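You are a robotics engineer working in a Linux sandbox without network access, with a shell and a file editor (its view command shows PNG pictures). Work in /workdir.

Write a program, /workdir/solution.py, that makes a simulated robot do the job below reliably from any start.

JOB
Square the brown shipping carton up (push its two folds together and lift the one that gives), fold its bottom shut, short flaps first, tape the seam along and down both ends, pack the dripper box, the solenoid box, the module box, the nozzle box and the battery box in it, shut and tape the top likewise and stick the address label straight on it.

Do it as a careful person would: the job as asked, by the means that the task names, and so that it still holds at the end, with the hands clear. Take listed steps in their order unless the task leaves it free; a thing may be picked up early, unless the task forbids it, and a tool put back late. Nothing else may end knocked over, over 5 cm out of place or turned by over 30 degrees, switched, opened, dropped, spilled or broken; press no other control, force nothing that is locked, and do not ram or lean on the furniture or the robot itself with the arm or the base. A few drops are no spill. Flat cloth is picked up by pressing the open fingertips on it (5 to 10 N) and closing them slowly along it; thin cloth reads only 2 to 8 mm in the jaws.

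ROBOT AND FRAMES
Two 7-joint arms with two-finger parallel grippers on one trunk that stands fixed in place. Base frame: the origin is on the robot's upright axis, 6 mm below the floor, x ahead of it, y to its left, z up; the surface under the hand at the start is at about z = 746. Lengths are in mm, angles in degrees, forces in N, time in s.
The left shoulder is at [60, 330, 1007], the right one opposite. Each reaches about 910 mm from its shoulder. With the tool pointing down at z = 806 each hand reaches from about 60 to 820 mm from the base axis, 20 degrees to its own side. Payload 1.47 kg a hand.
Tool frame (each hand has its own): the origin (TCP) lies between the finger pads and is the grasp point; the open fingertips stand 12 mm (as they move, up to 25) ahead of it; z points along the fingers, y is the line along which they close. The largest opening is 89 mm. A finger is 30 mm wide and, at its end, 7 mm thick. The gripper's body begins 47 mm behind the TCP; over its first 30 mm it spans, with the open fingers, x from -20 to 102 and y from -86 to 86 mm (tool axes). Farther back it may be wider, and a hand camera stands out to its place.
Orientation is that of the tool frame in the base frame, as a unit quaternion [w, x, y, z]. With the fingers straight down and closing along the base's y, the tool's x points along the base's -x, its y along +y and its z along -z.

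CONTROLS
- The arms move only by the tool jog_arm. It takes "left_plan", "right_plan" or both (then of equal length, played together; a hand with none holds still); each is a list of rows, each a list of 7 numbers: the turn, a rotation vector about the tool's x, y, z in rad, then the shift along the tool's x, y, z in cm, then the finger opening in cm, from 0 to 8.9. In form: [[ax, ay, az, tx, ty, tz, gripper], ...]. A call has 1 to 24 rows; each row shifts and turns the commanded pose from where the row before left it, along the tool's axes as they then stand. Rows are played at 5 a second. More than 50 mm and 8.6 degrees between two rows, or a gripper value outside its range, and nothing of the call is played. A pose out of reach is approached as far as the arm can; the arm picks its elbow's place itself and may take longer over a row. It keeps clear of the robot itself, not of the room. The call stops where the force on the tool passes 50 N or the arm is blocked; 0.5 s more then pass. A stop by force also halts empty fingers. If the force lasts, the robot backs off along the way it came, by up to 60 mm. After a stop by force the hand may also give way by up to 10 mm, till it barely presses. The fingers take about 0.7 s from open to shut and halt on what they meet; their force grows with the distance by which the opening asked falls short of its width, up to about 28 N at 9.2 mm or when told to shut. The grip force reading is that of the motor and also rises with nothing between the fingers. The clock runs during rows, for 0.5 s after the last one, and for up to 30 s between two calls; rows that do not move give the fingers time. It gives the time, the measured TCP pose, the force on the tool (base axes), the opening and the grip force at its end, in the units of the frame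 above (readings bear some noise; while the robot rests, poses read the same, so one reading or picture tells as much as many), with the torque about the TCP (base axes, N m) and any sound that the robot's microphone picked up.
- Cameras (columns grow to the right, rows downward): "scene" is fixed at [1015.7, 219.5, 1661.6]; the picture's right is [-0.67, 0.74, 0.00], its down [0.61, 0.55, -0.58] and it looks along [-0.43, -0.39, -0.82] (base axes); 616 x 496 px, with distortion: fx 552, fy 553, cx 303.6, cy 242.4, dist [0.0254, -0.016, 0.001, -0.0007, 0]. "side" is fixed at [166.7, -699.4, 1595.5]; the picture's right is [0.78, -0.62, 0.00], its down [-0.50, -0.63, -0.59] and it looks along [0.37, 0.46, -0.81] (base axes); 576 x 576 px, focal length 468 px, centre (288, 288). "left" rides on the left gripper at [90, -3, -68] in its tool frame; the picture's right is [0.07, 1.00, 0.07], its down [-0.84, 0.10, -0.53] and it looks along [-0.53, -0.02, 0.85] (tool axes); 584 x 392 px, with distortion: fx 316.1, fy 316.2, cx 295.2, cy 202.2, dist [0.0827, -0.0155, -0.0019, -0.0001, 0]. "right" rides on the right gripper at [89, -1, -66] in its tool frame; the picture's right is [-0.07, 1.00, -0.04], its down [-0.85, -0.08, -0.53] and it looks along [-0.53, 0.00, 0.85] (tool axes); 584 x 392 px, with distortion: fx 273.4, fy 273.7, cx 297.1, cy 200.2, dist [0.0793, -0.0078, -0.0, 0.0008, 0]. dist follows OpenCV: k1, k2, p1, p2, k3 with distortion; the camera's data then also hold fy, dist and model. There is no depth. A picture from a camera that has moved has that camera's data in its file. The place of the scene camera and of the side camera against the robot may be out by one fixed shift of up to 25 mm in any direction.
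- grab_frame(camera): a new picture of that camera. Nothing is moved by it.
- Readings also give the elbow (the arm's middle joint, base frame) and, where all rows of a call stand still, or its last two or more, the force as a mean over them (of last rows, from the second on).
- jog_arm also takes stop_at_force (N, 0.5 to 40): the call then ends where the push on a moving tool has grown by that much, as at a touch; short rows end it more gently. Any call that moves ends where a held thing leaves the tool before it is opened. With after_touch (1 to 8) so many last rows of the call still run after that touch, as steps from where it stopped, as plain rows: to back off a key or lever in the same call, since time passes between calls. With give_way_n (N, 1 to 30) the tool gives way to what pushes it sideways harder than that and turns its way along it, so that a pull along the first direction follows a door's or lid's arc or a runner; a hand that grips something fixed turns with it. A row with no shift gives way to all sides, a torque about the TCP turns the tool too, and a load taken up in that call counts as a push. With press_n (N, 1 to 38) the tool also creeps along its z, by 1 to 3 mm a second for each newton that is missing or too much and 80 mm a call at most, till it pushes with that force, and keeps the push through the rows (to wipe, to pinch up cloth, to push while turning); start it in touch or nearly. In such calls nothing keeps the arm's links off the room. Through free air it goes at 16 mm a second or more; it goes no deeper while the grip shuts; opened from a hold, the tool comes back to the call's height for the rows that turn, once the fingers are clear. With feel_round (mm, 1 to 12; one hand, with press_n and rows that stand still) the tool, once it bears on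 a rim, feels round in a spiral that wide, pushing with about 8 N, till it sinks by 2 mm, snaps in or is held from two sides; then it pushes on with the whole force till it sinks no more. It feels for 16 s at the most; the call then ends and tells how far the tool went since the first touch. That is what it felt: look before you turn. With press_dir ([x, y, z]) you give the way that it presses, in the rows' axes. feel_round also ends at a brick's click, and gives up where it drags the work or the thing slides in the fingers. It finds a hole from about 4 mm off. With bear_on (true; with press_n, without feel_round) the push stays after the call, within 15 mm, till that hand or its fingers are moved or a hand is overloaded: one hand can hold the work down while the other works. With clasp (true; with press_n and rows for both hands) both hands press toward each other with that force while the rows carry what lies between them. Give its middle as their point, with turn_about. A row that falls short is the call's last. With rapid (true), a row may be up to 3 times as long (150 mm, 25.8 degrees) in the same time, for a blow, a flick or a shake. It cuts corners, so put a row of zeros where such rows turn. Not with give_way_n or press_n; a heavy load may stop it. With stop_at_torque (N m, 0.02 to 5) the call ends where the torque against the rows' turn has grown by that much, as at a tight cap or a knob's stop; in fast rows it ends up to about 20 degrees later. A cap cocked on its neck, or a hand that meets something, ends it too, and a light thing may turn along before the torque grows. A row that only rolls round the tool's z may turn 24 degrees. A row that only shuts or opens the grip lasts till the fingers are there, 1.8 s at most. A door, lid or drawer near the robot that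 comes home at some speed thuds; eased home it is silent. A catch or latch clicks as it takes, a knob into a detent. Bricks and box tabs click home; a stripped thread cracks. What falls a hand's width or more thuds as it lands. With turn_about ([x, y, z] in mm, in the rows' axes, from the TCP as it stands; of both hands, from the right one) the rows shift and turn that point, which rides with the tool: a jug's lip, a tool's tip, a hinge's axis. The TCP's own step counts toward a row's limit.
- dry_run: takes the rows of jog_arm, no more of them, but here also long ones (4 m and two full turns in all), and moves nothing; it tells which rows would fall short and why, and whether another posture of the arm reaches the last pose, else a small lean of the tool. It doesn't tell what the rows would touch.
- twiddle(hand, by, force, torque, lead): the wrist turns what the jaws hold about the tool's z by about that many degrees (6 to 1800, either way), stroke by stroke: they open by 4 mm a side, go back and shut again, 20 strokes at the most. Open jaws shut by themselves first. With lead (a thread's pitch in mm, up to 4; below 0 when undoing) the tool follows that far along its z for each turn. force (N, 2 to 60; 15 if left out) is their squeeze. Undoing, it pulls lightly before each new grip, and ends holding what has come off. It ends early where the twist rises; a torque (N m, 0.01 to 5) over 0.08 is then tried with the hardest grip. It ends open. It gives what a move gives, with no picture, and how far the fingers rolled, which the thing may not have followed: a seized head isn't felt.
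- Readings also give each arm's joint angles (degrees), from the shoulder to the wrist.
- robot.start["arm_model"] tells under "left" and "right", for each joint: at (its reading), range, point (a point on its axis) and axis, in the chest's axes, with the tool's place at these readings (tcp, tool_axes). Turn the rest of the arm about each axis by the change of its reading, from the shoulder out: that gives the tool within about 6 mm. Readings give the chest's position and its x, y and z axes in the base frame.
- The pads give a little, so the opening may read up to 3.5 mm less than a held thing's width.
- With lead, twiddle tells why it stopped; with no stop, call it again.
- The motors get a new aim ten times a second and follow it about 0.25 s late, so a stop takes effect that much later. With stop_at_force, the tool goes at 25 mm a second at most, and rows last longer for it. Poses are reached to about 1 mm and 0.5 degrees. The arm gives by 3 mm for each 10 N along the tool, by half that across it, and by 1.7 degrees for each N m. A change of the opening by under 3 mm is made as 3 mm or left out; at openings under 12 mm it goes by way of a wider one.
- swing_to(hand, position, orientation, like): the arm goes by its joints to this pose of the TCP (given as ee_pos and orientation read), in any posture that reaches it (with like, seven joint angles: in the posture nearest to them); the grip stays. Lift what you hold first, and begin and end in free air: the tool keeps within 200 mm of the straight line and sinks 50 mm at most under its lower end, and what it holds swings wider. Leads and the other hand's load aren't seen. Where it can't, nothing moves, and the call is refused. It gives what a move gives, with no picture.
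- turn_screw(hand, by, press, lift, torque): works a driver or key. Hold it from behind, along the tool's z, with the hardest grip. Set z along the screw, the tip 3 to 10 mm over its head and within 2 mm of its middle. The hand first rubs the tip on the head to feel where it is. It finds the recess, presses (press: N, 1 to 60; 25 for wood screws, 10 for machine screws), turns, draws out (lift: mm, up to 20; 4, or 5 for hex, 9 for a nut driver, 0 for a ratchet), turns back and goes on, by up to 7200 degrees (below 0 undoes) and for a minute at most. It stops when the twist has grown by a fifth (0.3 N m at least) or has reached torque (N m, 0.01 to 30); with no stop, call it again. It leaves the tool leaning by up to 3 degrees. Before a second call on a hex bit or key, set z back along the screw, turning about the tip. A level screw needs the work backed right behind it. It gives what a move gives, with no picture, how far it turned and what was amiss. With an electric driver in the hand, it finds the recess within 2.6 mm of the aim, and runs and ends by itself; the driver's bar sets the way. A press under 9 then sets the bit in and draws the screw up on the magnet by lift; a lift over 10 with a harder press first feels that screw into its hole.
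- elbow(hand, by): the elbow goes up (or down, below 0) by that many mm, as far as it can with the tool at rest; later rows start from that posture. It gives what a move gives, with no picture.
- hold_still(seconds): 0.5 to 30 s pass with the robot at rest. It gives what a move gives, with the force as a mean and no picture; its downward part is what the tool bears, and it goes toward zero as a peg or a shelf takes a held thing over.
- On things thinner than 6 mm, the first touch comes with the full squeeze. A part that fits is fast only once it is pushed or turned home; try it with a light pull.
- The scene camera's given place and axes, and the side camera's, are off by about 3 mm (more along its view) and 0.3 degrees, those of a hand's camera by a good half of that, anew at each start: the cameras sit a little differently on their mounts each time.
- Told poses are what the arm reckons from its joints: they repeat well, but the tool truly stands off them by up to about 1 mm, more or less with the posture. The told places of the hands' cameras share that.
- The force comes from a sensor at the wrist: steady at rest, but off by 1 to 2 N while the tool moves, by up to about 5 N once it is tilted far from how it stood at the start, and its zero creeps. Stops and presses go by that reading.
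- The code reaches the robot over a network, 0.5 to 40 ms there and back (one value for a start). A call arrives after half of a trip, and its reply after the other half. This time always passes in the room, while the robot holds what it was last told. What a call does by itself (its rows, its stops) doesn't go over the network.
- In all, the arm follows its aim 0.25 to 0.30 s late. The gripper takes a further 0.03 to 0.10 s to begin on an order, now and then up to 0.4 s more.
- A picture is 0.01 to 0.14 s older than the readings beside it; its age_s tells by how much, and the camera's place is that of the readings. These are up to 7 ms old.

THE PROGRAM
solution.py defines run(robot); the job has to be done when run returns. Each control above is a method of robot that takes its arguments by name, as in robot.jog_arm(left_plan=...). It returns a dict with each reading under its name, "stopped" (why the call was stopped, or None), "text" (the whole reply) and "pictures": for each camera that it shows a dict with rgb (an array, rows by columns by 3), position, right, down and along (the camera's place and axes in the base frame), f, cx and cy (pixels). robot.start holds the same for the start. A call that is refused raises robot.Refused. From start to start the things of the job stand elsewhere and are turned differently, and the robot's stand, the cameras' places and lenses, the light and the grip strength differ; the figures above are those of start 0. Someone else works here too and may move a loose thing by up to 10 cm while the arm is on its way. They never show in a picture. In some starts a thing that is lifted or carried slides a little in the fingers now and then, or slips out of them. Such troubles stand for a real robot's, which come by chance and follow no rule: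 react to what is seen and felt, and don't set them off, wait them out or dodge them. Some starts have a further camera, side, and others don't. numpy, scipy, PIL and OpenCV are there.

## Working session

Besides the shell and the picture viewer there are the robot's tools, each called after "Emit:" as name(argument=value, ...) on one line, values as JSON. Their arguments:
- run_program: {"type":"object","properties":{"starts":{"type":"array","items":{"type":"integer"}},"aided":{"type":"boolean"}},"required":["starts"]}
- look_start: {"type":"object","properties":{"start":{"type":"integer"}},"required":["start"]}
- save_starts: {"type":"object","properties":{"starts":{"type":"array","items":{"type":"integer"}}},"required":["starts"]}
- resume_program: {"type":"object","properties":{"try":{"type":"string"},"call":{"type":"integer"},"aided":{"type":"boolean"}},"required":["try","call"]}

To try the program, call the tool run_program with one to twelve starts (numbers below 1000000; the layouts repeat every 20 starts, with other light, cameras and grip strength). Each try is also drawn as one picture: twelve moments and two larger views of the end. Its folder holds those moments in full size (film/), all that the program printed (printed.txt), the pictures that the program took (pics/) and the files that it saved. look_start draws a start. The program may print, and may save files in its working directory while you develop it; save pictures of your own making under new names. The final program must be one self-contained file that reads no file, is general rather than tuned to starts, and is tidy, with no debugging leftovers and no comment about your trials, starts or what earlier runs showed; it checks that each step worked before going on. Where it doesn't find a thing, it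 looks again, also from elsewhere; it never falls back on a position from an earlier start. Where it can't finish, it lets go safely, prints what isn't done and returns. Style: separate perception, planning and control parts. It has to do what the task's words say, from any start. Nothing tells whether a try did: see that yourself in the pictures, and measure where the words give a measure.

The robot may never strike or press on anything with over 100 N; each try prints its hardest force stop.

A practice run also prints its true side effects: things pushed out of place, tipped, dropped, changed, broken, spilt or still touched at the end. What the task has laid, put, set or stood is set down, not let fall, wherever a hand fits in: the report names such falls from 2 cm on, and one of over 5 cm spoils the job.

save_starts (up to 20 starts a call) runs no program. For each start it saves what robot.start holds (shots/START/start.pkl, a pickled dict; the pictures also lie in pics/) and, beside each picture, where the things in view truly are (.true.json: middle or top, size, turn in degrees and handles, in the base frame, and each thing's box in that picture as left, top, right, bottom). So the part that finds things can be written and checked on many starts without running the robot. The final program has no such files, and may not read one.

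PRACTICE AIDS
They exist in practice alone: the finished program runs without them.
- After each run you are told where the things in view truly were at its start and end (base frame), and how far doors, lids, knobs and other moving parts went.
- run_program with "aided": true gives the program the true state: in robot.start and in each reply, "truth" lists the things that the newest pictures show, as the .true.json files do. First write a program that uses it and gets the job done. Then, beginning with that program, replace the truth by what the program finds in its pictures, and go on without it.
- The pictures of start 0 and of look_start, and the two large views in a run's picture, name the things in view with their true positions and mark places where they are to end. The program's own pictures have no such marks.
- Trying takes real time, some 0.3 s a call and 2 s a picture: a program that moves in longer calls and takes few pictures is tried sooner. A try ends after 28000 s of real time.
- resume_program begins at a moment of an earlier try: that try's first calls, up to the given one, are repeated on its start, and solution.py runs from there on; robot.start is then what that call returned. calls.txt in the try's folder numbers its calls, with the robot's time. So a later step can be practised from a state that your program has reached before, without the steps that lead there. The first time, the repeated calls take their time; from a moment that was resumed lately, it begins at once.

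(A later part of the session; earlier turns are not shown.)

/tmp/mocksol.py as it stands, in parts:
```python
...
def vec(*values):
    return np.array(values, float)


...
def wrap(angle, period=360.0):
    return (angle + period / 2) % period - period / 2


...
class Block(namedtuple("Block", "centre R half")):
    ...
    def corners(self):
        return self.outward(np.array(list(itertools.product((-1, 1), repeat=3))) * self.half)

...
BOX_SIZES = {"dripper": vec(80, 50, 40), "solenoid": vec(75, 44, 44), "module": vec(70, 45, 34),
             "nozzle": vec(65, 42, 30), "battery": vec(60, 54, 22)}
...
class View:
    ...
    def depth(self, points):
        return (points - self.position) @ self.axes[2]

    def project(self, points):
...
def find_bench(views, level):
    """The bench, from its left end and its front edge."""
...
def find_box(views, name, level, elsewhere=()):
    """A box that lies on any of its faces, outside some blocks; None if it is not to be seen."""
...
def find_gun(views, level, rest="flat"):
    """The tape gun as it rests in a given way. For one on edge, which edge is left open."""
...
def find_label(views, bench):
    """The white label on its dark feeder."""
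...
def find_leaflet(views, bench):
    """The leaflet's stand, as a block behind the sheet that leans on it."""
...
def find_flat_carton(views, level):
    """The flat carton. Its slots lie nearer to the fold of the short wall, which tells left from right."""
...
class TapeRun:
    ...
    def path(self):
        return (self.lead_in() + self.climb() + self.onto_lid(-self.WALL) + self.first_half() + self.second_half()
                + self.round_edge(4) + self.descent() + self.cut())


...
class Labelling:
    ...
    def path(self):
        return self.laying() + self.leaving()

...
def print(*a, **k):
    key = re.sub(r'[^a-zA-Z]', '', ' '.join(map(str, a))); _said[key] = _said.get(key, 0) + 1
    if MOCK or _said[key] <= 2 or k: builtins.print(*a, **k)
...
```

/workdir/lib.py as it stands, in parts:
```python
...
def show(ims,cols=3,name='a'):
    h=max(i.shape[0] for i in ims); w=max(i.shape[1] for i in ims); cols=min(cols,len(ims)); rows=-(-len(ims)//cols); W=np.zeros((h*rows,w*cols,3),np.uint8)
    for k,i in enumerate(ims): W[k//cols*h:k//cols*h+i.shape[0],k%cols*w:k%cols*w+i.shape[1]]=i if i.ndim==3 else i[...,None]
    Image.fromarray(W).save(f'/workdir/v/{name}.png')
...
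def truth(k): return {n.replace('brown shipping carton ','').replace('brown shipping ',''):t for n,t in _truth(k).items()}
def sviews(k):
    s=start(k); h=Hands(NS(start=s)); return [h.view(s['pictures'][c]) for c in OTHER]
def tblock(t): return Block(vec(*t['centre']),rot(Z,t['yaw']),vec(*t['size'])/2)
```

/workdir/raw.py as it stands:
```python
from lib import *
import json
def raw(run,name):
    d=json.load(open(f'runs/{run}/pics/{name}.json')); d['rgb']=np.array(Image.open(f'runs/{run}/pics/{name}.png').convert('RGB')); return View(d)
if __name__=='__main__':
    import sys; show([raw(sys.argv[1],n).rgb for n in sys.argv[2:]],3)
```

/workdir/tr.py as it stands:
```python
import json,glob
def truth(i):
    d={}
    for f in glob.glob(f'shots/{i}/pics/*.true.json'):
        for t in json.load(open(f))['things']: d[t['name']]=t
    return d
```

Emit:
run_program(starts=[320,322,323,324,326,327,328,370])

```text
start 320: the program ran to its end; ended at 879 s after 547 calls; force stops 0; side effects: none; picture: runs/084_start320/film.png
truly, at the start (base frame, mm): brown shipping carton middle [554.0, -223.0, 748.0], turned -100.0 degrees; dripper box middle [459.0, -5.0, 765.0], turned 74.0 degrees; brown shipping carton inside top [515.0, -216.0, 840.0], turned -100.0 degrees; solenoid box middle [717.0, 179.0, 767.0], turned -53.0 degrees; module box middle [593.0, 73.0, 762.0], turned 146.0 degrees; nozzle box middle [610.0, -58.0, 760.0], turned 171.0 degrees; battery box middle [484.0, 100.0, 757.0], turned 109.0 degrees; address label middle [750.0, -39.0, 821.0], turned -84.0 degrees; brown shipping carton left bottom flap middle [471.0, -188.0, 755.0], turned to 0.0 degrees (shut 90.0, open 0.0); brown shipping carton front bottom flap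 middle [464.0, -207.0, 748.0], turned to 0.0 degrees (shut 90.0, open 0.0); brown shipping carton back bottom flap middle [433.0, -384.0, 758.0], turned to 0.0 degrees (shut 90.0, open 0.0); brown shipping carton right bottom flap middle [434.0, -405.0, 751.0], turned to -0.0 degrees (shut 90.0, open 0.0); brown shipping carton left wall middle [557.0, -203.0, 755.0], turned to 2.0 degrees (shut 90.0, open 0.0); brown shipping carton back wall middle [523.0, -400.0, 758.0], turned to 178.0 degrees (shut 90.0, open 0.0); brown shipping carton right wall middle [520.0, -420.0, 751.0], turned to 2.0 degrees (shut 90.0, open 0.0); brown shipping carton left top flap middle [644.0, -218.0, 755.0], turned to 0.0 degrees (shut 90.0, open 0.0)
truly, at the end (base frame, mm): brown shipping carton middle [559.0, -221.0, 794.0], turned -84.0 degrees; dripper box middle [516.0, -160.0, 772.0], turned -84.0 degrees; brown shipping carton inside top [468.0, -230.0, 754.0], turned -84.0 degrees; solenoid box middle [525.0, -251.0, 774.0], turned -81.0 degrees; module box middle [440.0, -174.0, 769.0], turned -84.0 degrees; nozzle box middle [438.0, -287.0, 767.0], turned 96.0 degrees; battery box middle [436.0, -287.0, 792.0], turned 94.0 degrees; address label middle [424.0, -236.0, 841.0], turned -175.0 degrees; brown shipping carton back top flap middle [422.0, -234.0, 839.0], turned to 90.2 degrees (shut 90.0, open 0.0); brown shipping carton left top flap middle [461.0, -164.0, 836.0], turned to 89.9 degrees (shut 90.0, open 0.0); brown shipping carton front top flap middle [514.0, -226.0, 839.0], turned to 90.2 degrees (shut 90.0, open 0.0); brown shipping carton right top flap middle [475.0, -295.0, 836.0], turned to 89.9 degrees (shut 90.0, open 0.0); brown shipping carton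 left wall middle [456.0, -118.0, 794.0], turned to 90.4 degrees (shut 90.0, open 0.0); brown shipping carton back wall middle [376.0, -238.0, 794.0], turned to 89.6 degrees (shut 90.0, open 0.0); brown shipping carton left bottom flap middle [461.0, -164.0, 752.0], turned to 89.7 degrees (shut 90.0, open 0.0); brown shipping carton back bottom flap middle [422.0, -234.0, 748.0], turned to 90.0 degrees (shut 90.0, open 0.0)
truly, parts that move: brown shipping carton left bottom flap turns from 90 (shut) to 0 (open) degrees: 0 at the start, -0.1 to 115.4 on the way, 89.7 at the end; brown shipping carton front bottom flap turns from 90 (shut) to 0 (open) degrees: 0 at the start, 0 to 90.3 on the way, 90 at the end; brown shipping carton back bottom flap turns from 90 (shut) to 0 (open) degrees: 0 at the start, -1.3 to 90.3 on the way, 90 at the end; brown shipping carton right bottom flap turns from 90 (shut) to 0 (open) degrees: -0 at the start, -1 to 117.5 on the way, 89.7 at the end; brown shipping carton left wall turns from 90 (shut) to 0 (open) degrees: 2 at the start, 2 to 135 on the way, 90.4 at the end; brown shipping carton back wall turns from 90 (shut) to 0 (open) degrees: 178 at the start, 45 to 178 on the way, 89.6 at the end; brown shipping carton right wall turns from 90 (shut) to 0 (open) degrees: 2 at the start, 2 to 135 on the way, 90.4 at the end; brown shipping carton left top flap turns from 90 (shut) to 0 (open) degrees: 0 at the start, 0 to 96.3 on the way, 89.9 at the end
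trying again: the battery box has been moved
trying again: the battery box has been moved
the carton is packed, taped and labelled

start 322: the program ran to its end; ended at 867 s after 516 calls; force stops 0; side effects: none; picture: runs/084_start322/film.png
truly, at the start (base frame, mm): brown shipping carton middle [443.0, -189.0, 732.0], turned -88.0 degrees; dripper box middle [364.0, 100.0, 750.0], turned -92.0 degrees; brown shipping carton inside top [403.0, -190.0, 824.0], turned -88.0 degrees; solenoid box middle [390.0, 282.0, 752.0], turned 84.0 degrees; module box middle [434.0, 75.0, 747.0], turned 68.0 degrees; nozzle box middle [558.0, 97.0, 745.0], turned -40.0 degrees; battery box middle [467.0, 176.0, 741.0], turned 158.0 degrees; address label middle [687.0, 145.0, 806.0], turned -102.0 degrees; brown shipping carton back top flap middle [541.0, -365.0, 742.0], turned to 0.0 degrees (shut 90.0, open 0.0); brown shipping carton back wall middle [450.0, -369.0, 742.0], turned to 178.0 degrees (shut 90.0, open 0.0); brown shipping carton right top flap middle [538.0, -385.0, 735.0], turned to -0.0 degrees (shut 90.0, open 0.0); brown shipping carton right wall middle [451.0, -389.0, 735.0], turned to 2.0 degrees (shut 90.0, open 0.0); brown shipping carton back bottom flap middle [359.0, -372.0, 742.0], turned to 0.0 degrees (shut 90.0, open 0.0); brown shipping carton front top flap middle [534.0, -185.0, 732.0], turned to 0.0 degrees (shut 90.0, open 0.0); brown shipping carton right bottom flap middle [363.0, -392.0, 735.0], turned to -0.0 degrees (shut 90.0, open 0.0); brown shipping carton left top flap middle [529.0, -165.0, 739.0], turned to 0.0 degrees (shut 90.0, open 0.0)
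truly, at the end (base frame, mm): brown shipping carton middle [575.0, -191.0, 778.0], turned -85.0 degrees; dripper box middle [524.0, -133.0, 757.0], turned 92.0 degrees; brown shipping carton inside top [483.0, -199.0, 738.0], turned -85.0 degrees; solenoid box middle [546.0, -254.0, 759.0], turned 96.0 degrees; module box middle [466.0, -260.0, 754.0], turned 95.0 degrees; nozzle box middle [463.0, -181.0, 752.0], turned 95.0 degrees; battery box middle [467.0, -191.0, 777.0], turned 95.0 degrees; address label middle [439.0, -205.0, 825.0], turned -175.0 degrees; brown shipping carton back top flap middle [437.0, -203.0, 823.0], turned to 90.2 degrees (shut 90.0, open 0.0); brown shipping carton left top flap middle [477.0, -133.0, 820.0], turned to 89.9 degrees (shut 90.0, open 0.0); brown shipping carton front top flap middle [529.0, -195.0, 823.0], turned to 90.2 degrees (shut 90.0, open 0.0); brown shipping carton right top flap middle [490.0, -265.0, 820.0], turned to 89.9 degrees (shut 90.0, open 0.0); brown shipping carton left wall middle [473.0, -87.0, 778.0], turned to 90.2 degrees (shut 90.0, open 0.0); brown shipping carton back wall middle [392.0, -207.0, 778.0], turned to 89.8 degrees (shut 90.0, open 0.0); brown shipping carton left bottom flap middle [477.0, -133.0, 736.0], turned to 89.7 degrees (shut 90.0, open 0.0); brown shipping carton back bottom flap middle [437.0, -203.0, 732.0], turned to 90.0 degrees (shut 90.0, open 0.0)
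truly, parts that move: brown shipping carton back top flap turns from 90 (shut) to 0 (open) degrees: 0 at the start, -0.1 to 90.3 on the way, 90.2 at the end; brown shipping carton back wall turns from 90 (shut) to 0 (open) degrees: 178 at the start, 45 to 178 on the way, 89.8 at the end; brown shipping carton right top flap turns from 90 (shut) to 0 (open) degrees: -0 at the start, -0 to 98.2 on the way, 89.9 at the end; brown shipping carton right wall turns from 90 (shut) to 0 (open) degrees: 2 at the start, 2 to 135 on the way, 90.2 at the end; brown shipping carton back bottom flap turns from 90 (shut) to 0 (open) degrees: 0 at the start, -0.6 to 90.3 on the way, 90 at the end; brown shipping carton front top flap turns from 90 (shut) to 0 (open) degrees: 0 at the start, -1.6 to 90.3 on the way, 90.2 at the end; brown shipping carton right bottom flap turns from 90 (shut) to 0 (open) degrees: -0 at the start, -0 to 114.3 on the way, 89.7 at the end; brown shipping carton left top flap turns from 90 (shut) to 0 (open) degrees: 0 at the start, 0 to 97.6 on the way, 89.9 at the end
the carton is packed, taped and labelled

start 323: the program ran to its end; ended at 880 s after 548 calls; force stops 0; side effects: none; picture: runs/084_start323/film.png
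truly, at the start (base frame, mm): brown shipping carton middle [497.0, -46.0, 741.0], turned -62.0 degrees; dripper box middle [673.0, 161.0, 761.0], turned 104.0 degrees; brown shipping carton inside top [462.0, -64.0, 833.0], turned -62.0 degrees; solenoid box middle [487.0, 274.0, 763.0], turned -43.0 degrees; module box middle [341.0, 185.0, 758.0], turned 37.0 degrees; nozzle box middle [314.0, 289.0, 755.0], turned -80.0 degrees; battery box middle [490.0, 144.0, 751.0], turned -137.0 degrees; address label middle [620.0, 275.0, 814.0], turned -79.0 degrees; brown shipping carton left wall middle [488.0, -28.0, 748.0], turned to 2.0 degrees (shut 90.0, open 0.0); brown shipping carton left bottom flap middle [410.0, -69.0, 748.0], turned to 0.0 degrees (shut 90.0, open 0.0); brown shipping carton front bottom flap middle [416.0, -88.0, 741.0], turned to 0.0 degrees (shut 90.0, open 0.0); brown shipping carton back wall middle [580.0, -206.0, 751.0], turned to 178.0 degrees (shut 90.0, open 0.0); brown shipping carton left top flap middle [565.0, 12.0, 748.0], turned to 0.0 degrees (shut 90.0, open 0.0); brown shipping carton front top flap middle [578.0, -4.0, 741.0], turned to 0.0 degrees (shut 90.0, open 0.0); brown shipping carton back bottom flap middle [499.0, -248.0, 751.0], turned to 0.0 degrees (shut 90.0, open 0.0); brown shipping carton right wall middle [590.0, -224.0, 744.0], turned to 2.0 degrees (shut 90.0, open 0.0)
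truly, at the end (base frame, mm): brown shipping carton middle [543.0, -158.0, 787.0], turned -85.0 degrees; dripper box middle [500.0, -104.0, 768.0], turned -85.0 degrees; brown shipping carton inside top [452.0, -166.0, 747.0], turned -85.0 degrees; solenoid box middle [407.0, -113.0, 770.0], turned 96.0 degrees; module box middle [507.0, -227.0, 765.0], turned 95.0 degrees; nozzle box middle [436.0, -190.0, 762.0], turned -84.0 degrees; battery box middle [439.0, -191.0, 790.0], turned -85.0 degrees; address label middle [408.0, -171.0, 834.0], turned -175.0 degrees; brown shipping carton left top flap middle [447.0, -100.0, 828.0], turned to 89.9 degrees (shut 90.0, open 0.0); brown shipping carton back top flap middle [406.0, -171.0, 832.0], turned to 90.2 degrees (shut 90.0, open 0.0); brown shipping carton front top flap middle [498.0, -162.0, 832.0], turned to 90.2 degrees (shut 90.0, open 0.0); brown shipping carton right top flap middle [457.0, -232.0, 828.0], turned to 89.9 degrees (shut 90.0, open 0.0); brown shipping carton left wall middle [442.0, -55.0, 787.0], turned to 89.6 degrees (shut 90.0, open 0.0); brown shipping carton back wall middle [360.0, -174.0, 787.0], turned to 90.4 degrees (shut 90.0, open 0.0); brown shipping carton left bottom flap middle [447.0, -100.0, 745.0], turned to 89.7 degrees (shut 90.0, open 0.0); brown shipping carton back bottom flap middle [406.0, -171.0, 741.0], turned to 90.0 degrees (shut 90.0, open 0.0)
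truly, parts that move: brown shipping carton left wall turns from 90 (shut) to 0 (open) degrees: 2 at the start, 2 to 135 on the way, 89.6 at the end; brown shipping carton left bottom flap turns from 90 (shut) to 0 (open) degrees: 0 at the start, 0 to 115.4 on the way, 89.7 at the end; brown shipping carton front bottom flap turns from 90 (shut) to 0 (open) degrees: 0 at the start, 0 to 90.3 on the way, 90 at the end; brown shipping carton back wall turns from 90 (shut) to 0 (open) degrees: 178 at the start, 45 to 178 on the way, 90.4 at the end; brown shipping carton left top flap turns from 90 (shut) to 0 (open) degrees: 0 at the start, 0 to 98.4 on the way, 89.9 at the end; brown shipping carton front top flap turns from 90 (shut) to 0 (open) degrees: 0 at the start, -0.8 to 90.3 on the way, 90.2 at the end; brown shipping carton back bottom flap turns from 90 (shut) to 0 (open) degrees: 0 at the start, -1.1 to 90.3 on the way, 90 at the end; brown shipping carton right wall turns from 90 (shut) to 0 (open) degrees: 2 at the start, 2 to 135 on the way, 89.6 at the end
the carton is packed, taped and labelled

start 324: the program ran to its end; ended at 627 s after 377 calls; force stops 0; side effects: none; picture: runs/084_start324/film.png
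truly, at the start (base frame, mm): brown shipping carton middle [393.0, -196.0, 751.0], turned -4.0 degrees; dripper box middle [602.0, 221.0, 769.0], turned 125.0 degrees; brown shipping carton inside top [391.0, -236.0, 842.0], turned -4.0 degrees; solenoid box middle [644.0, 5.0, 772.0], turned 178.0 degrees; module box middle [509.0, 88.0, 766.0], turned -159.0 degrees; nozzle box middle [390.0, 129.0, 764.0], turned -88.0 degrees; battery box middle [464.0, 260.0, 760.0], turned 143.0 degrees; address label middle [725.0, 95.0, 824.0], turned -93.0 degrees; brown shipping carton left bottom flap middle [368.0, -282.0, 758.0], turned to 0.0 degrees (shut 90.0, open 0.0); brown shipping carton left wall middle [373.0, -195.0, 758.0], turned to 2.0 degrees (shut 90.0, open 0.0); brown shipping carton front bottom flap middle [388.0, -287.0, 751.0], turned to 0.0 degrees (shut 90.0, open 0.0); brown shipping carton left top flap middle [379.0, -108.0, 758.0], turned to 0.0 degrees (shut 90.0, open 0.0); brown shipping carton front top flap middle [399.0, -105.0, 751.0], turned to 0.0 degrees (shut 90.0, open 0.0); brown shipping carton back bottom flap middle [567.0, -299.0, 761.0], turned to 0.0 degrees (shut 90.0, open 0.0); brown shipping carton back wall middle [573.0, -208.0, 761.0], turned to 178.0 degrees (shut 90.0, open 0.0); brown shipping carton right bottom flap middle [587.0, -296.0, 754.0], turned to -0.0 degrees (shut 90.0, open 0.0)
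truly, at the end (base frame, mm): brown shipping carton middle [543.0, -160.0, 796.0], turned -84.0 degrees; dripper box middle [489.0, -104.0, 777.0], turned -89.0 degrees; brown shipping carton inside top [451.0, -169.0, 757.0], turned -84.0 degrees; solenoid box middle [511.0, -223.0, 779.0], turned 96.0 degrees; module box middle [410.0, -238.0, 774.0], turned -85.0 degrees; nozzle box middle [460.0, -188.0, 772.0], turned -84.0 degrees; battery box middle [464.0, 260.0, 760.0], turned 143.0 degrees; address label middle [725.0, 95.0, 824.0], turned -93.0 degrees; brown shipping carton left top flap middle [440.0, -57.0, 884.0], turned to 0.7 degrees (shut 90.0, open 0.0); brown shipping carton right top flap middle [462.0, -278.0, 884.0], turned to 0.2 degrees (shut 90.0, open 0.0); brown shipping carton left wall middle [440.0, -56.0, 796.0], turned to 91.3 degrees (shut 90.0, open 0.0); red tape gun middle [446.0, -556.0, 778.0], turned -27.0 degrees; brown shipping carton back top flap middle [360.0, -174.0, 888.0], turned to 1.2 degrees (shut 90.0, open 0.0); brown shipping carton front top flap middle [542.0, -160.0, 888.0], turned to 0.2 degrees (shut 90.0, open 0.0); brown shipping carton right wall middle [462.0, -279.0, 796.0], turned to 91.3 degrees (shut 90.0, open 0.0); brown shipping carton left bottom flap middle [443.0, -102.0, 754.0], turned to 89.9 degrees (shut 90.0, open 0.0)
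truly, parts that move: brown shipping carton left bottom flap turns from 90 (shut) to 0 (open) degrees: 0 at the start, -0.1 to 115.6 on the way, 89.9 at the end; brown shipping carton left wall turns from 90 (shut) to 0 (open) degrees: 2 at the start, 2 to 135 on the way, 91.3 at the end; brown shipping carton front bottom flap turns from 90 (shut) to 0 (open) degrees: 0 at the start, 0 to 90.3 on the way, 90.2 at the end; brown shipping carton left top flap turns from 90 (shut) to 0 (open) degrees: 0 at the start, 0 to 0.7 on the way, 0.7 at the end; brown shipping carton front top flap turns from 90 (shut) to 0 (open) degrees: 0 at the start, 0 to 1.1 on the way, 0.2 at the end; brown shipping carton back bottom flap turns from 90 (shut) to 0 (open) degrees: 0 at the start, -0.7 to 90.3 on the way, 90.2 at the end; brown shipping carton back wall turns from 90 (shut) to 0 (open) degrees: 178 at the start, 45 to 178 on the way, 88.7 at the end; brown shipping carton right bottom flap turns from 90 (shut) to 0 (open) degrees: -0 at the start, -0.3 to 116.3 on the way, 89.9 at the end
trying again: there is no way to get hold of the battery box
trying again: there is no way to get hold of the battery box
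trying again: there is no way to get hold of the battery box
trying again: there is no way to get hold of the battery box
gave up: there is no way to get hold of the battery box
not done: pack the battery box; fold the top shut; tape the top; stick the label on

start 326: the program ran to its end; ended at 1006 s after 588 calls; force stops 0; side effects: none; picture: runs/084_start326/film.png
truly, at the start (base frame, mm): brown shipping carton middle [529.0, -159.0, 743.0], turned -104.0 degrees; dripper box middle [491.0, 277.0, 761.0], turned 178.0 degrees; brown shipping carton inside top [490.0, -150.0, 835.0], turned -104.0 degrees; solenoid box middle [490.0, 43.0, 763.0], turned -84.0 degrees; module box middle [422.0, 151.0, 758.0], turned -18.0 degrees; nozzle box middle [810.0, 47.0, 756.0], turned 137.0 degrees; battery box middle [389.0, -8.0, 752.0], turned 170.0 degrees; address label middle [589.0, 67.0, 817.0], turned -92.0 degrees; label feeder middle [615.0, 66.0, 779.0], turned -92.0 degrees; brown shipping carton left bottom flap middle [448.0, -119.0, 750.0], turned to 0.0 degrees (shut 90.0, open 0.0); brown shipping carton front bottom flap middle [440.0, -137.0, 743.0], turned to 0.0 degrees (shut 90.0, open 0.0); brown shipping carton back bottom flap middle [397.0, -312.0, 754.0], turned to 0.0 degrees (shut 90.0, open 0.0); brown shipping carton left wall middle [533.0, -139.0, 750.0], turned to 2.0 degrees (shut 90.0, open 0.0); brown shipping carton back wall middle [486.0, -334.0, 754.0], turned to 178.0 degrees (shut 90.0, open 0.0); brown shipping carton right bottom flap middle [396.0, -333.0, 746.0], turned to -0.0 degrees (shut 90.0, open 0.0); brown shipping carton right wall middle [481.0, -354.0, 746.0], turned to 2.0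 degrees (shut 90.0, open 0.0)
truly, at the end (base frame, mm): brown shipping carton middle [511.0, -204.0, 789.0], turned -85.0 degrees; brown shipping carton inside top [420.0, -212.0, 749.0], turned -85.0 degrees; solenoid box middle [381.0, -149.0, 771.0], turned 95.0 degrees; module box middle [482.0, -263.0, 766.0], turned -85.0 degrees; nozzle box middle [409.0, -254.0, 763.0], turned 95.0 degrees; battery box middle [417.0, -260.0, 789.0], turned -85.0 degrees; address label middle [378.0, -216.0, 837.0], turned -175.0 degrees; brown shipping carton back top flap middle [374.0, -217.0, 835.0], turned to 90.2 degrees (shut 90.0, open 0.0); brown shipping carton left top flap middle [415.0, -146.0, 831.0], turned to 89.9 degrees (shut 90.0, open 0.0); brown shipping carton front top flap middle [466.0, -208.0, 835.0], turned to 90.2 degrees (shut 90.0, open 0.0); brown shipping carton right top flap middle [425.0, -278.0, 831.0], turned to 89.9 degrees (shut 90.0, open 0.0); brown shipping carton left wall middle [410.0, -101.0, 789.0], turned to 89.7 degrees (shut 90.0, open 0.0); brown shipping carton back wall middle [328.0, -221.0, 789.0], turned to 90.3 degrees (shut 90.0, open 0.0); brown shipping carton left bottom flap middle [415.0, -146.0, 747.0], turned to 89.7 degrees (shut 90.0, open 0.0); brown shipping carton back bottom flap middle [374.0, -217.0, 743.0], turned to 90.0 degrees (shut 90.0, open 0.0); brown shipping carton right wall middle [429.0, -324.0, 789.0], turned to 89.7 degrees (shut 90.0, open 0.0)
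truly, parts that move: brown shipping carton left bottom flap turns from 90 (shut) to 0 (open) degrees: 0 at the start, 0 to 116.2 on the way, 89.7 at the end; brown shipping carton front bottom flap turns from 90 (shut) to 0 (open) degrees: 0 at the start, 0 to 90.3 on the way, 90 at the end; brown shipping carton back bottom flap turns from 90 (shut) to 0 (open) degrees: 0 at the start, -0.9 to 90.3 on the way, 90 at the end; brown shipping carton left wall turns from 90 (shut) to 0 (open) degrees: 2 at the start, 2 to 135 on the way, 89.7 at the end; brown shipping carton back wall turns from 90 (shut) to 0 (open) degrees: 178 at the start, 45 to 178 on the way, 90.3 at the end; brown shipping carton right bottom flap turns from 90 (shut) to 0 (open) degrees: -0 at the start, -0.1 to 114.1 on the way, 89.7 at the end; brown shipping carton right wall turns from 90 (shut) to 0 (open) degrees: 2 at the start, 2 to 135 on the way, 89.7 at the end; brown shipping carton right top flap turns from 90 (shut) to 0 (open) degrees: -0 at the start, -0.1 to 99 on the way, 89.9 at the end
the carton is packed, taped and labelled

start 327: the program ran to its end; ended at 1069 s after 646 calls; force stops 0; side effects: none; picture: runs/084_start327/film.png
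truly, at the start (base frame, mm): brown shipping carton middle [466.0, -143.0, 745.0], turned -72.0 degrees; dripper box middle [451.0, 141.0, 764.0], turned 158.0 degrees; brown shipping carton inside top [428.0, -155.0, 837.0], turned -72.0 degrees; solenoid box middle [470.0, 227.0, 766.0], turned -23.0 degrees; module box middle [502.0, 29.0, 761.0], turned 80.0 degrees; nozzle box middle [688.0, -47.0, 759.0], turned -139.0 degrees; battery box middle [618.0, 331.0, 755.0], turned -124.0 degrees; address label middle [601.0, 105.0, 818.0], turned -109.0 degrees; brown shipping carton left bottom flap middle [376.0, -150.0, 752.0], turned to 0.0 degrees (shut 90.0, open 0.0); brown shipping carton left wall middle [460.0, -124.0, 752.0], turned to 2.0 degrees (shut 90.0, open 0.0); brown shipping carton front bottom flap middle [379.0, -171.0, 745.0], turned to 0.0 degrees (shut 90.0, open 0.0); label feeder middle [626.0, 97.0, 781.0], turned -109.0 degrees; brown shipping carton back bottom flap middle [433.0, -342.0, 755.0], turned to 0.0 degrees (shut 90.0, open 0.0); brown shipping carton back wall middle [520.0, -315.0, 755.0], turned to 178.0 degrees (shut 90.0, open 0.0); brown shipping carton left top flap middle [543.0, -98.0, 752.0], turned to 0.0 degrees (shut 90.0, open 0.0); brown shipping carton front top flap middle [553.0, -116.0, 745.0], turned to 0.0 degrees (shut 90.0, open 0.0)
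truly, at the end (base frame, mm): brown shipping carton middle [545.0, -195.0, 791.0], turned -90.0 degrees; dripper box middle [499.0, -136.0, 771.0], turned -93.0 degrees; brown shipping carton inside top [453.0, -195.0, 751.0], turned -90.0 degrees; solenoid box middle [514.0, -261.0, 773.0], turned -89.0 degrees; module box middle [430.0, -221.0, 768.0], turned -92.0 degrees; nozzle box middle [417.0, -140.0, 766.0], turned -91.0 degrees; battery box middle [419.0, -142.0, 792.0], turned 90.0 degrees; address label middle [414.0, -199.0, 839.0], turned 180.0 degrees; brown shipping carton back top flap middle [407.0, -197.0, 836.0], turned to 90.2 degrees (shut 90.0, open 0.0); brown shipping carton left top flap middle [454.0, -130.0, 833.0], turned to 89.9 degrees (shut 90.0, open 0.0); brown shipping carton front top flap middle [499.0, -195.0, 836.0], turned to 90.2 degrees (shut 90.0, open 0.0); brown shipping carton right top flap middle [453.0, -262.0, 833.0], turned to 89.9 degrees (shut 90.0, open 0.0); brown shipping carton left wall middle [453.0, -84.0, 791.0], turned to 89.3 degrees (shut 90.0, open 0.0); brown shipping carton back wall middle [361.0, -197.0, 791.0], turned to 90.7 degrees (shut 90.0, open 0.0); brown shipping carton left bottom flap middle [454.0, -130.0, 749.0], turned to 89.7 degrees (shut 90.0, open 0.0); brown shipping carton back bottom flap middle [407.0, -197.0, 745.0], turned to 90.0 degrees (shut 90.0, open 0.0)
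truly, parts that move: brown shipping carton left bottom flap turns from 90 (shut) to 0 (open) degrees: 0 at the start, 0 to 116.7 on the way, 89.7 at the end; brown shipping carton left wall turns from 90 (shut) to 0 (open) degrees: 2 at the start, 2 to 135 on the way, 89.3 at the end; brown shipping carton front bottom flap turns from 90 (shut) to 0 (open) degrees: 0 at the start, 0 to 90.3 on the way, 90 at the end; brown shipping carton back bottom flap turns from 90 (shut) to 0 (open) degrees: 0 at the start, -0.6 to 90.3 on the way, 90 at the end; brown shipping carton back wall turns from 90 (shut) to 0 (open) degrees: 178 at the start, 45 to 178 on the way, 90.7 at the end; brown shipping carton left top flap turns from 90 (shut) to 0 (open) degrees: 0 at the start, 0 to 98.8 on the way, 89.9 at the end; brown shipping carton front top flap turns from 90 (shut) to 0 (open) degrees: 0 at the start, -1.7 to 90.3 on the way, 90.2 at the end; brown shipping carton right bottom flap turns from 90 (shut) to 0 (open) degrees: -0 at the start, -0.1 to 116.8 on the way, 89.7 at the end
trying again: the gun has slipped out of the fingers
trying again: the gun has slipped out of the fingers
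trying again: the tape gun is not back in its place
trying again: the solenoid has slipped out of the fingers
trying again: the nozzle has slipped out of the fingers
trying again: the gun has slipped out of the fingers
trying again: the tape gun is not back in its place
the carton is packed, taped and labelled

start 328: the program ran to its end; ended at 871 s after 524 calls; force stops 0; side effects: none; picture: runs/084_start328/film.png
truly, at the start (base frame, mm): brown shipping carton middle [402.0, -223.0, 744.0], turned -90.0 degrees; dripper box middle [397.0, -36.0, 762.0], turned -75.0 degrees; brown shipping carton inside top [362.0, -223.0, 836.0], turned -90.0 degrees; solenoid box middle [263.0, 177.0, 764.0], turned -81.0 degrees; module box middle [379.0, 106.0, 759.0], turned 105.0 degrees; nozzle box middle [462.0, 29.0, 757.0], turned 81.0 degrees; battery box middle [359.0, 256.0, 753.0], turned -169.0 degrees; address label middle [620.0, 95.0, 818.0], turned -100.0 degrees; leaflet middle [712.0, -216.0, 875.0], turned -89.0 degrees; brown shipping carton back top flap middle [492.0, -403.0, 754.0], turned to 0.0 degrees (shut 90.0, open 0.0); brown shipping carton right top flap middle [489.0, -423.0, 747.0], turned to -0.0 degrees (shut 90.0, open 0.0); brown shipping carton front top flap middle [493.0, -223.0, 744.0], turned to 0.0 degrees (shut 90.0, open 0.0); brown shipping carton left top flap middle [489.0, -203.0, 751.0], turned to 0.0 degrees (shut 90.0, open 0.0); brown shipping carton back wall middle [401.0, -403.0, 754.0], turned to 178.0 degrees (shut 90.0, open 0.0); label feeder middle [646.0, 91.0, 780.0], turned -100.0 degrees; brown shipping carton right wall middle [401.0, -423.0, 747.0], turned to 2.0 degrees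 (shut 90.0, open 0.0)
truly, at the end (base frame, mm): brown shipping carton middle [498.0, -267.0, 790.0], turned -85.0 degrees; dripper box middle [445.0, -213.0, 769.0], turned 94.0 degrees; brown shipping carton inside top [407.0, -275.0, 750.0], turned -85.0 degrees; solenoid box middle [469.0, -329.0, 771.0], turned -84.0 degrees; module box middle [365.0, -338.0, 766.0], turned 95.0 degrees; nozzle box middle [368.0, -262.0, 764.0], turned 96.0 degrees; battery box middle [368.0, -266.0, 789.0], turned 96.0 degrees; address label middle [360.0, -275.0, 837.0], turned -175.0 degrees; brown shipping carton back top flap middle [360.0, -279.0, 835.0], turned to 90.2 degrees (shut 90.0, open 0.0); brown shipping carton left top flap middle [400.0, -209.0, 832.0], turned to 89.9 degrees (shut 90.0, open 0.0); brown shipping carton front top flap middle [452.0, -271.0, 835.0], turned to 90.2 degrees (shut 90.0, open 0.0); brown shipping carton right top flap middle [413.0, -341.0, 832.0], turned to 89.9 degrees (shut 90.0, open 0.0); brown shipping carton left wall middle [396.0, -164.0, 790.0], turned to 90.2 degrees (shut 90.0, open 0.0); brown shipping carton back wall middle [315.0, -283.0, 790.0], turned to 89.8 degrees (shut 90.0, open 0.0); brown shipping carton left bottom flap middle [400.0, -209.0, 748.0], turned to 89.7 degrees (shut 90.0, open 0.0); brown shipping carton back bottom flap middle [360.0, -279.0, 744.0], turned to 90.0 degrees (shut 90.0, open 0.0)
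truly, parts that move: brown shipping carton back top flap turns from 90 (shut) to 0 (open) degrees: 0 at the start, -0.4 to 90.3 on the way, 90.2 at the end; brown shipping carton right top flap turns from 90 (shut) to 0 (open) degrees: -0 at the start, -0.5 to 98.3 on the way, 89.9 at the end; brown shipping carton front top flap turns from 90 (shut) to 0 (open) degrees: 0 at the start, -1.9 to 90.3 on the way, 90.2 at the end; brown shipping carton left top flap turns from 90 (shut) to 0 (open) degrees: 0 at the start, 0 to 96.4 on the way, 89.9 at the end; brown shipping carton back wall turns from 90 (shut) to 0 (open) degrees: 178 at the start, 45 to 178 on the way, 89.8 at the end; brown shipping carton right wall turns from 90 (shut) to 0 (open) degrees: 2 at the start, 2 to 135 on the way, 90.2 at the end; brown shipping carton left wall turns from 90 (shut) to 0 (open) degrees: 2 at the start, 2 to 135 on the way, 90.2 at the end; brown shipping carton left bottom flap turns from 90 (shut) to 0 (open) degrees: 0 at the start, 0 to 113 on the way, 89.7 at the end
trying again: the dripper does not come to stand where it should
the carton is packed, taped and labelled

start 370: the program ran to its end; ended at 102 s after 26 calls; force stops 0; side effects: none; picture: runs/084_start370/film.png
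truly, at the start (base frame, mm): brown shipping carton middle [565.0, -74.0, 747.0], turned -46.0 degrees; dripper box middle [529.0, 202.0, 764.0], turned -148.0 degrees; brown shipping carton inside top [537.0, -102.0, 838.0], turned -46.0 degrees; solenoid box middle [431.0, 136.0, 765.0], turned -68.0 degrees; module box middle [447.0, 363.0, 761.0], turned -95.0 degrees; nozzle box middle [448.0, 236.0, 759.0], turned -56.0 degrees; battery box middle [602.0, 315.0, 755.0], turned 112.0 degrees; address label middle [686.0, 202.0, 820.0], turned -100.0 degrees; brown shipping carton left bottom flap middle [488.0, -120.0, 754.0], turned to 0.0 degrees (shut 90.0, open 0.0); brown shipping carton front bottom flap middle [499.0, -138.0, 747.0], turned to 0.0 degrees (shut 90.0, open 0.0); brown shipping carton left wall middle [551.0, -60.0, 754.0], turned to 2.0 degrees (shut 90.0, open 0.0); brown shipping carton left top flap middle [614.0, 1.0, 754.0], turned to 0.0 degrees (shut 90.0, open 0.0); brown shipping carton back bottom flap middle [625.0, -267.0, 757.0], turned to 0.0 degrees (shut 90.0, open 0.0); brown shipping carton front top flap middle [631.0, -10.0, 747.0], turned to 0.0 degrees (shut 90.0, open 0.0); brown shipping carton right bottom flap middle [641.0, -279.0, 750.0], turned to -0.0 degrees (shut 90.0, open 0.0); brown shipping carton back wall middle [690.0, -203.0, 757.0], turned to 178.0 degrees (shut 90.0, open 0.0)
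truly, at the end (base frame, mm): brown shipping carton middle [565.0, -74.0, 747.0], turned -46.0 degrees; dripper box middle [529.0, 202.0, 764.0], turned -148.0 degrees; brown shipping carton inside top [537.0, -102.0, 838.0], turned -46.0 degrees; solenoid box middle [431.0, 136.0, 765.0], turned -68.0 degrees; module box middle [447.0, 363.0, 761.0], turned -95.0 degrees; nozzle box middle [448.0, 236.0, 759.0], turned -56.0 degrees; battery box middle [602.0, 315.0, 755.0], turned 112.0 degrees; address label middle [686.0, 202.0, 820.0], turned -100.0 degrees; brown shipping carton left wall middle [551.0, -60.0, 754.0], turned to 2.0 degrees (shut 90.0, open 0.0); brown shipping carton left bottom flap middle [488.0, -120.0, 754.0], turned to 0.0 degrees (shut 90.0, open 0.0); brown shipping carton left top flap middle [614.0, 1.0, 754.0], turned to 0.0 degrees (shut 90.0, open 0.0); brown shipping carton front bottom flap middle [499.0, -138.0, 747.0], turned to 0.0 degrees (shut 90.0, open 0.0); brown shipping carton back wall middle [690.0, -203.0, 757.0], turned to 178.0 degrees (shut 90.0, open 0.0); brown shipping carton front top flap middle [631.0, -10.0, 747.0], turned to 0.0 degrees (shut 90.0, open 0.0); brown shipping carton back bottom flap middle [625.0, -267.0, 757.0], turned to 0.0 degrees (shut 90.0, open 0.0); brown shipping carton right wall middle [704.0, -218.0, 750.0], turned to 2.0 degrees (shut 90.0, open 0.0)
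truly, parts that move: brown shipping carton left bottom flap turns from 90 (shut) to 0 (open) degrees: 0 at the start, 0 to 0 on the way, 0 at the end; brown shipping carton front bottom flap turns from 90 (shut) to 0 (open) degrees: 0 at the start, 0 to 0 on the way, 0 at the end; brown shipping carton left wall turns from 90 (shut) to 0 (open) degrees: 2 at the start, 2 to 2 on the way, 2 at the end; brown shipping carton left top flap turns from 90 (shut) to 0 (open) degrees: 0 at the start, 0 to 0 on the way, 0 at the end; brown shipping carton back bottom flap turns from 90 (shut) to 0 (open) degrees: 0 at the start, 0 to 0 on the way, 0 at the end; brown shipping carton front top flap turns from 90 (shut) to 0 (open) degrees: 0 at the start, 0 to 0 on the way, 0 at the end; brown shipping carton right bottom flap turns from 90 (shut) to 0 (open) degrees: -0 at the start, -0 to -0 on the way, -0 at the end; brown shipping carton back wall turns from 90 (shut) to 0 (open) degrees: 178 at the start, 178 to 178 on the way, 178 at the end
trying again: there is no room to square the carton
trying again: there is no room to square the carton
gave up: there is no room to square the carton
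not done: square the carton; stand the carton up; fold the bottom shut; tape the bottom; turn the carton over; pack the dripper box; pack the solenoid box; pack the module box; pack the nozzle box; pack the battery box; fold the top shut; tape the top; stick the label on
```

```bash
cd /workdir; cat t_edge.py | head -40; cat lib.py | head -50; head -12 runs/084_start370/calls.txt | cut -c1-200; ls runs/084_start370 runs/084_start370/pics | grep -v json | tr '\n' ' '
```

```text
from raw import *
import os,lib
S=[]; _max=max
def mx(*a,**k):
    r=_max(*a,**k)
    if isinstance(r,tuple) and isinstance(r[-1],Edge): S.append(r[0])
    return r
lib.max=mx
ks=sorted(int(k) for k in os.listdir('shots')); res={}; cut=[]
for k in ks:
    vs=sviews(k); L=tblock(truth(k)['address label']); level=L.centre[2]-76; e=bench_end(vs,level)
    res[k]=vec(e.yaw-90-L.yaw, e.distance-L.centre@heading(e.yaw)) if e else np.full(2,999.)
    if e:
        for v in vs:
            yy,xx=np.mgrid[:392,:584]; P=v.on_level(np.column_stack([xx.ravel(),yy.ravel()]).astype(float),level)
            v.free=v.free*(P@heading(e.yaw)<e.distance-15).reshape(392,584).astype(np.float32)
        f=bench_end(vs,level); cut.append(S.pop())
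        if f: print('false',k,round(f.distance-e.distance),round(cut[-1],1),end='; ')
bad=0
for l in range(20):
    m=np.median([res[k] for k in ks if k%20==l],0)
    for k in ks:
        if k%20==l and (np.abs(res[k]-m)>(3,12)).any(): print(k,res[k]-m,end='; '); bad+=1
print(bad,'of',len(ks),np.sort(S)[:8],np.sort(cut)[-12:])
print(bench_end([raw('082_start310',n) for n in ('001_left','002_right')],740),S[-1])
import glob, pickle
exec(''.join(open(f).read() for f in sorted(glob.glob('/workdir/parts/*.py'))))
np.set_printoptions(precision=1, suppress=True, linewidth=200)
def start(k): return pickle.load(open(f'/workdir/shots/{k}/start.pkl','rb'))
from PIL import Image
def pic(run,n,cam): 
    x=pickle.load(open(glob.glob(f'/workdir/runs/{run:03d}_*/p{n:04d}_{cam}.pkl')[0],'rb')); return View(x[0]),x[1],x[2]
def ortho(v,O,a,b,ra,rb,res=.25,grid=20):
    A=np.arange(*ra,res); B=np.arange(*rb,res)
    im=v.sample(O+A[None,:,None]*a+B[:,None,None]*b,v.rgb).copy()
    if grid:
        o=im.copy()
        for x in range(math.ceil(ra[0]/grid)*grid,int(ra[1]),grid): k=int((x-ra[0])/res); cv2.line(o,(k,0),(k,len(B)),(0,255,255),1); cv2.putText(im,str(x),(k+2,12),0,.4,(255,255,0)); cv2.putText(o,str(x),(k+2,12),0,.4,(255,255,0))
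        for x in range(math.ceil(rb[0]/grid)*grid,int(rb[1]),grid): k=int((x-rb[0])/res); cv2.line(o,(0,k),(len(A),k),(0,255,255),1); cv2.putText(im,str(x),(2,k-2),0,.4,(255,255,0)); cv2.putText(o,str(x),(2,k-2),0,.4,(255,255,0))
        im=(im*.7+o*.3).astype(np.uint8)
    return im
def show(ims,cols=3,name='a'):
    h=max(i.shape[0] for i in ims); w=max(i.shape[1] for i in ims); cols=min(cols,len(ims)); rows=-(-len(ims)//cols); W=np.zeros((h*rows,w*cols,3),np.uint8)
    for k,i in enumerate(ims): W[k//cols*h:k//cols*h+i.shape[0],k%cols*w:k%cols*w+i.shape[1]]=i if i.ndim==3 else i[...,None]
    Image.fromarray(W).save(f'/workdir/v/{name}.png')
def pics(d,tag=None):
    o=[]
    for f in sorted(glob.glob(f'/workdir/runs/{d}/p[0-9]*.pkl')):
        x=pickle.load(open(f,'rb'))
        if tag and tag not in x[4]: continue
        v=View(x[0]); v.free=np.unpackbits(x[3])[:v.free.size].reshape(v.free.shape).astype(np.float32); v.truth={t['name'].replace('brown shipping carton ','').replace('brown shipping ',''):t for t in x[2] or []}; v.poses={h:Pose(*p[2]) for h,p in x[1].items()}; v.file=f; v.tag=x[4]; o.append(v)
    return o
from types import SimpleNamespace as NS
from tr import truth as _truth
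def truth(k): return {n.replace('brown shipping carton ','').replace('brown shipping ',''):t for n,t in _truth(k).items()}
def sviews(k):
    s=start(k); h=Hands(NS(start=s)); return [h.view(s['pictures'][c]) for c in OTHER]
def tblock(t): return Block(vec(*t['centre']),rot(Z,t['yaw']),vec(*t['size'])/2)
1 0.1 s grab_frame
2 0.1 s grab_frame
3 6.0 s jog_arm
4 6.0 s grab_frame
5 8.8 s jog_arm
6 8.8 s grab_frame
7 10.8 s jog_arm
8 10.8 s grab_frame
9 12.6 s jog_arm
10 12.6 s grab_frame
11 23.3 s jog_arm
12 24.5 s jog_arm
runs/084_start370: calls.txt film film.png pics printed.txt solution.py  runs/084_start370/pics: 000_left.png 000_right.png 000_scene.png 000_side.png 001_left.png 002_right.png 005_right.png 007_right.png 009_left.png 012_left.png 021_right.png 026_right.png 031_right.png 
```

```bash
cd /workdir && cat raw.py; cat > sv.py <<'E'
"""sv.py RUN level [n]: replay the survey of a clean run from its pictures, draw what is found"""
from raw import *
import sys,os
def survey_views(run,n):
    names=sorted(f[:-4] for f in os.listdir(f'runs/{run}/pics') if f.endswith('png') and not f.startswith('000'))
    names.sort(key=lambda s:int(s.split('_')[0])); return [raw(run,x) for x in names[:n]]
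def found_in(vs,level):
    bench=find_bench(vs,level); label,gun=find_label(vs,bench),find_gun(vs,level)
    return {"bench":bench,"carton": find_flat_carton(vs, level), "gun": gun, "leaflet": find_leaflet(vs, bench),"label": label, **{name: find_box(vs, name, level, [gun] if gun else []) for name in BOX_SIZES}}
def draw(v,blocks):
    im=v.rgb.copy()
    for b in blocks:
        if not b: continue
        C=b.corners()
        for i in range(8):
            for j in (1,2,4):
                if not i&j:
                    P=np.linspace(C[i],C[i|j],40); P=P[v.depth(P)>60]
                    if len(P)>1: cv2.polylines(im,[v.project(P).astype(np.int32)],False,(0,255,255),1)
    return im
if __name__=='__main__':
    vs=survey_views(sys.argv[1],int(sys.argv[3]) if len(sys.argv)>3 else 6); F=found_in(vs,float(sys.argv[2]))
    for k,b in F.items(): print(k,b and (b.centre.round().tolist(),round(b.yaw),(2*b.half).round().tolist()))
    show([cv2.resize(draw(v,F.values()),None,fx=.8,fy=.8,interpolation=cv2.INTER_AREA) for v in vs])
E
python3 sv.py 084_start370 745
```

```text
from lib import *
import json
def raw(run,name):
    d=json.load(open(f'runs/{run}/pics/{name}.json')); d['rgb']=np.array(Image.open(f'runs/{run}/pics/{name}.png').convert('RGB')); return View(d)
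if __name__=='__main__':
    import sys; show([raw(sys.argv[1],n).rgb for n in sys.argv[2:]],3)
bench ([773.0, -61.0, 695.0], 12, [730.0, 1400.0, 100.0])
carton ([626.0, -138.0, 751.0], -46, [402.0, 274.0, 12.0])
gun ([789.0, -446.0, 774.0], -20, [308.0, 126.0, 58.0])
leaflet ([411.0, 344.0, 850.0], 43, [120.0, 420.0, 296.0])
label ([687.0, 202.0, 820.0], -12, [114.0, 91.0, 0.0])
dripper ([539.0, 201.0, 767.0], 30, [90.0, 56.0, 45.0])
solenoid ([432.0, 136.0, 765.0], 112, [68.0, 40.0, 40.0])
module ([447.0, 364.0, 761.0], 85, [67.0, 43.0, 32.0])
nozzle ([448.0, 237.0, 759.0], 124, [62.0, 40.0, 28.0])
battery ([597.0, 313.0, 756.0], 21, [60.0, 54.0, 22.0])
```

View /workdir/v/a.png

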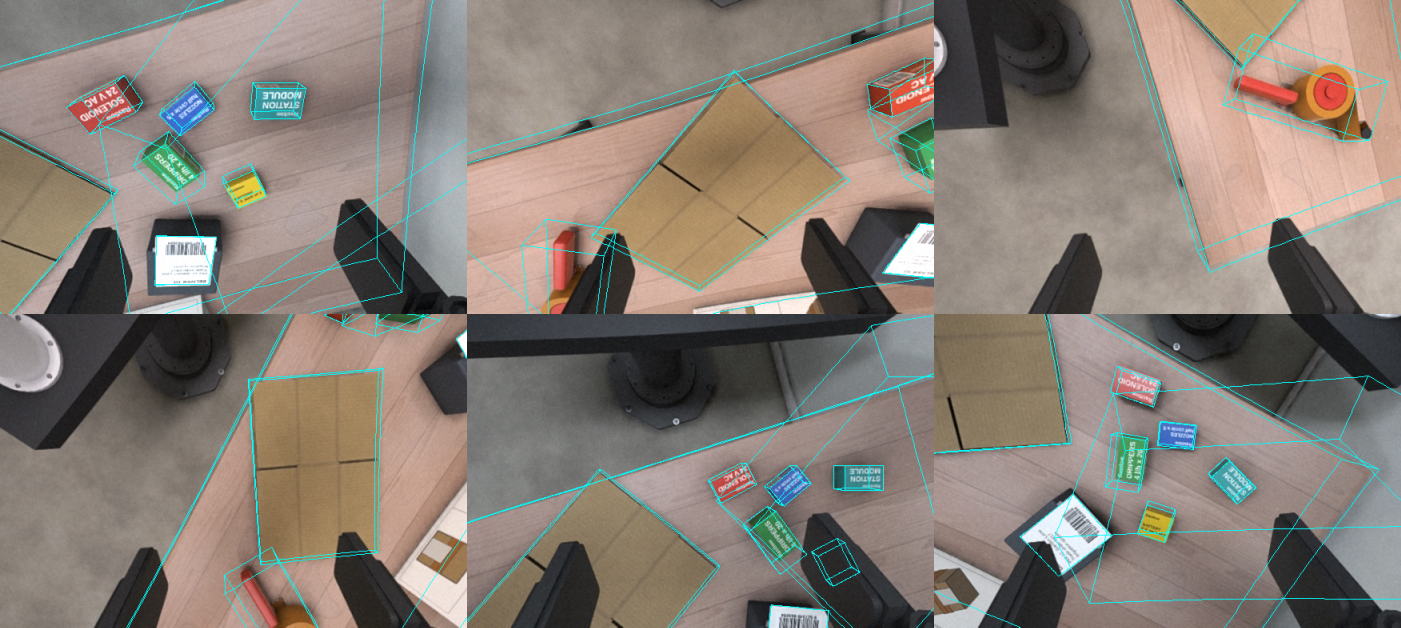

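```bash
cd /workdir && python3 sv.py 084_start324 749 | head -4; for r in 320:746 322:730 323:739 326:741 327:743 328:742; do python3 sv.py 084_start${r%:*} ${r#*:} | egrep "bench|leaf" | tr '\n' ' '; echo; done
cat > /tmp/l.py <<'E'
import sys; sys.path.insert(0,'/workdir')
from lib import *
import os
ks=sorted(int(k) for k in os.listdir('shots')); seen=set()
for k in ks:
    if k%20 in seen: continue
    T=truth(k)
    if 'leaflet' not in T: continue
    seen.add(k%20); vs=sviews(k); L=tblock(T['address label']); level=L.centre[2]-76; b=find_bench(vs,level); t=T['leaflet']
    rel=lambda t:((vec(*t['centre'])-b.centre)@b.R)[:2].round().tolist()
    print(k%20, t['centre'],t['size'],'rel',rel(t),round(wrap(t['yaw']+90-b.yaw)),'label',rel(T['address label']),'bench',b.centre[:2].round(),round(b.yaw))
E
python3 /tmp/l.py
```

```text
bench ([622.0, -219.0, 699.0], -10, [730.0, 1400.0, 100.0])
carton ([480.0, -200.0, 755.0], -4, [402.0, 274.0, 12.0])
gun ([434.0, -551.0, 778.0], -27, [308.0, 126.0, 58.0])
leaflet ([791.0, -393.0, 854.0], -7, [120.0, 420.0, 296.0])
bench ([666.0, -347.0, 696.0], -13, [730.0, 1400.0, 100.0]) leaflet ([985.0, -470.0, 851.0], -70, [120.0, 420.0, 296.0]) 
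bench ([659.0, -205.0, 680.0], 2, [730.0, 1400.0, 100.0]) leaflet ([861.0, -194.0, 835.0], 6, [120.0, 420.0, 296.0]) 
bench ([681.0, -51.0, 689.0], 11, [730.0, 1400.0, 100.0]) leaflet ([933.0, -47.0, 844.0], 11, [120.0, 420.0, 296.0]) 
bench ([671.0, -244.0, 691.0], -2, [730.0, 1400.0, 100.0]) leaflet ([896.0, -237.0, 846.0], -10, [120.0, 420.0, 296.0]) 
bench ([703.0, -198.0, 693.0], -4, [730.0, 1400.0, 100.0]) leaflet ([980.0, -202.0, 848.0], -6, [120.0, 420.0, 296.0]) 
bench ([527.0, -216.0, 692.0], 0, [730.0, 1400.0, 100.0]) leaflet ([735.0, -213.0, 847.0], 1, [120.0, 420.0, 296.0]) Traceback (most recent call last):
  File "/tmp/l.py", line 9, in <module>
    seen.add(k%20); vs=sviews(k); L=tblock(T['address label']); level=L.centre[2]-76; b=find_bench(vs,level); t=T['leaflet']
                                                                                        ~~~~~~~~~~^^^^^^^^^^
  File "<string>", line 339, in find_bench
lib.Failed: an edge of the bench is not to be seen
```

```bash
cd /workdir && sed -i 's/b=find_bench(vs,level); t=T\[.leaflet.\]/t=T["leaflet"]\n    try: b=find_bench(vs,level)\n    except Failed: print("nofront",k); seen.discard(k%20); continue/' /tmp/l.py && python3 /tmp/l.py; python3 sv.py 084_start324 749 | tail -6
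```

```text
nofront 24
nofront 221
nofront 224
nofront 242
nofront 248
label ([725.0, 98.0, 824.0], -4, [114.0, 91.0, 0.0])
dripper ([605.0, 222.0, 769.0], 125, [80.0, 50.0, 40.0])
solenoid ([645.0, 7.0, 772.0], -2, [77.0, 45.0, 45.0])
module ([509.0, 90.0, 767.0], 22, [72.0, 47.0, 35.0])
nozzle ([394.0, 130.0, 764.0], 92, [66.0, 43.0, 31.0])
battery ([466.0, 262.0, 760.0], 144, [63.0, 56.0, 23.0])
```

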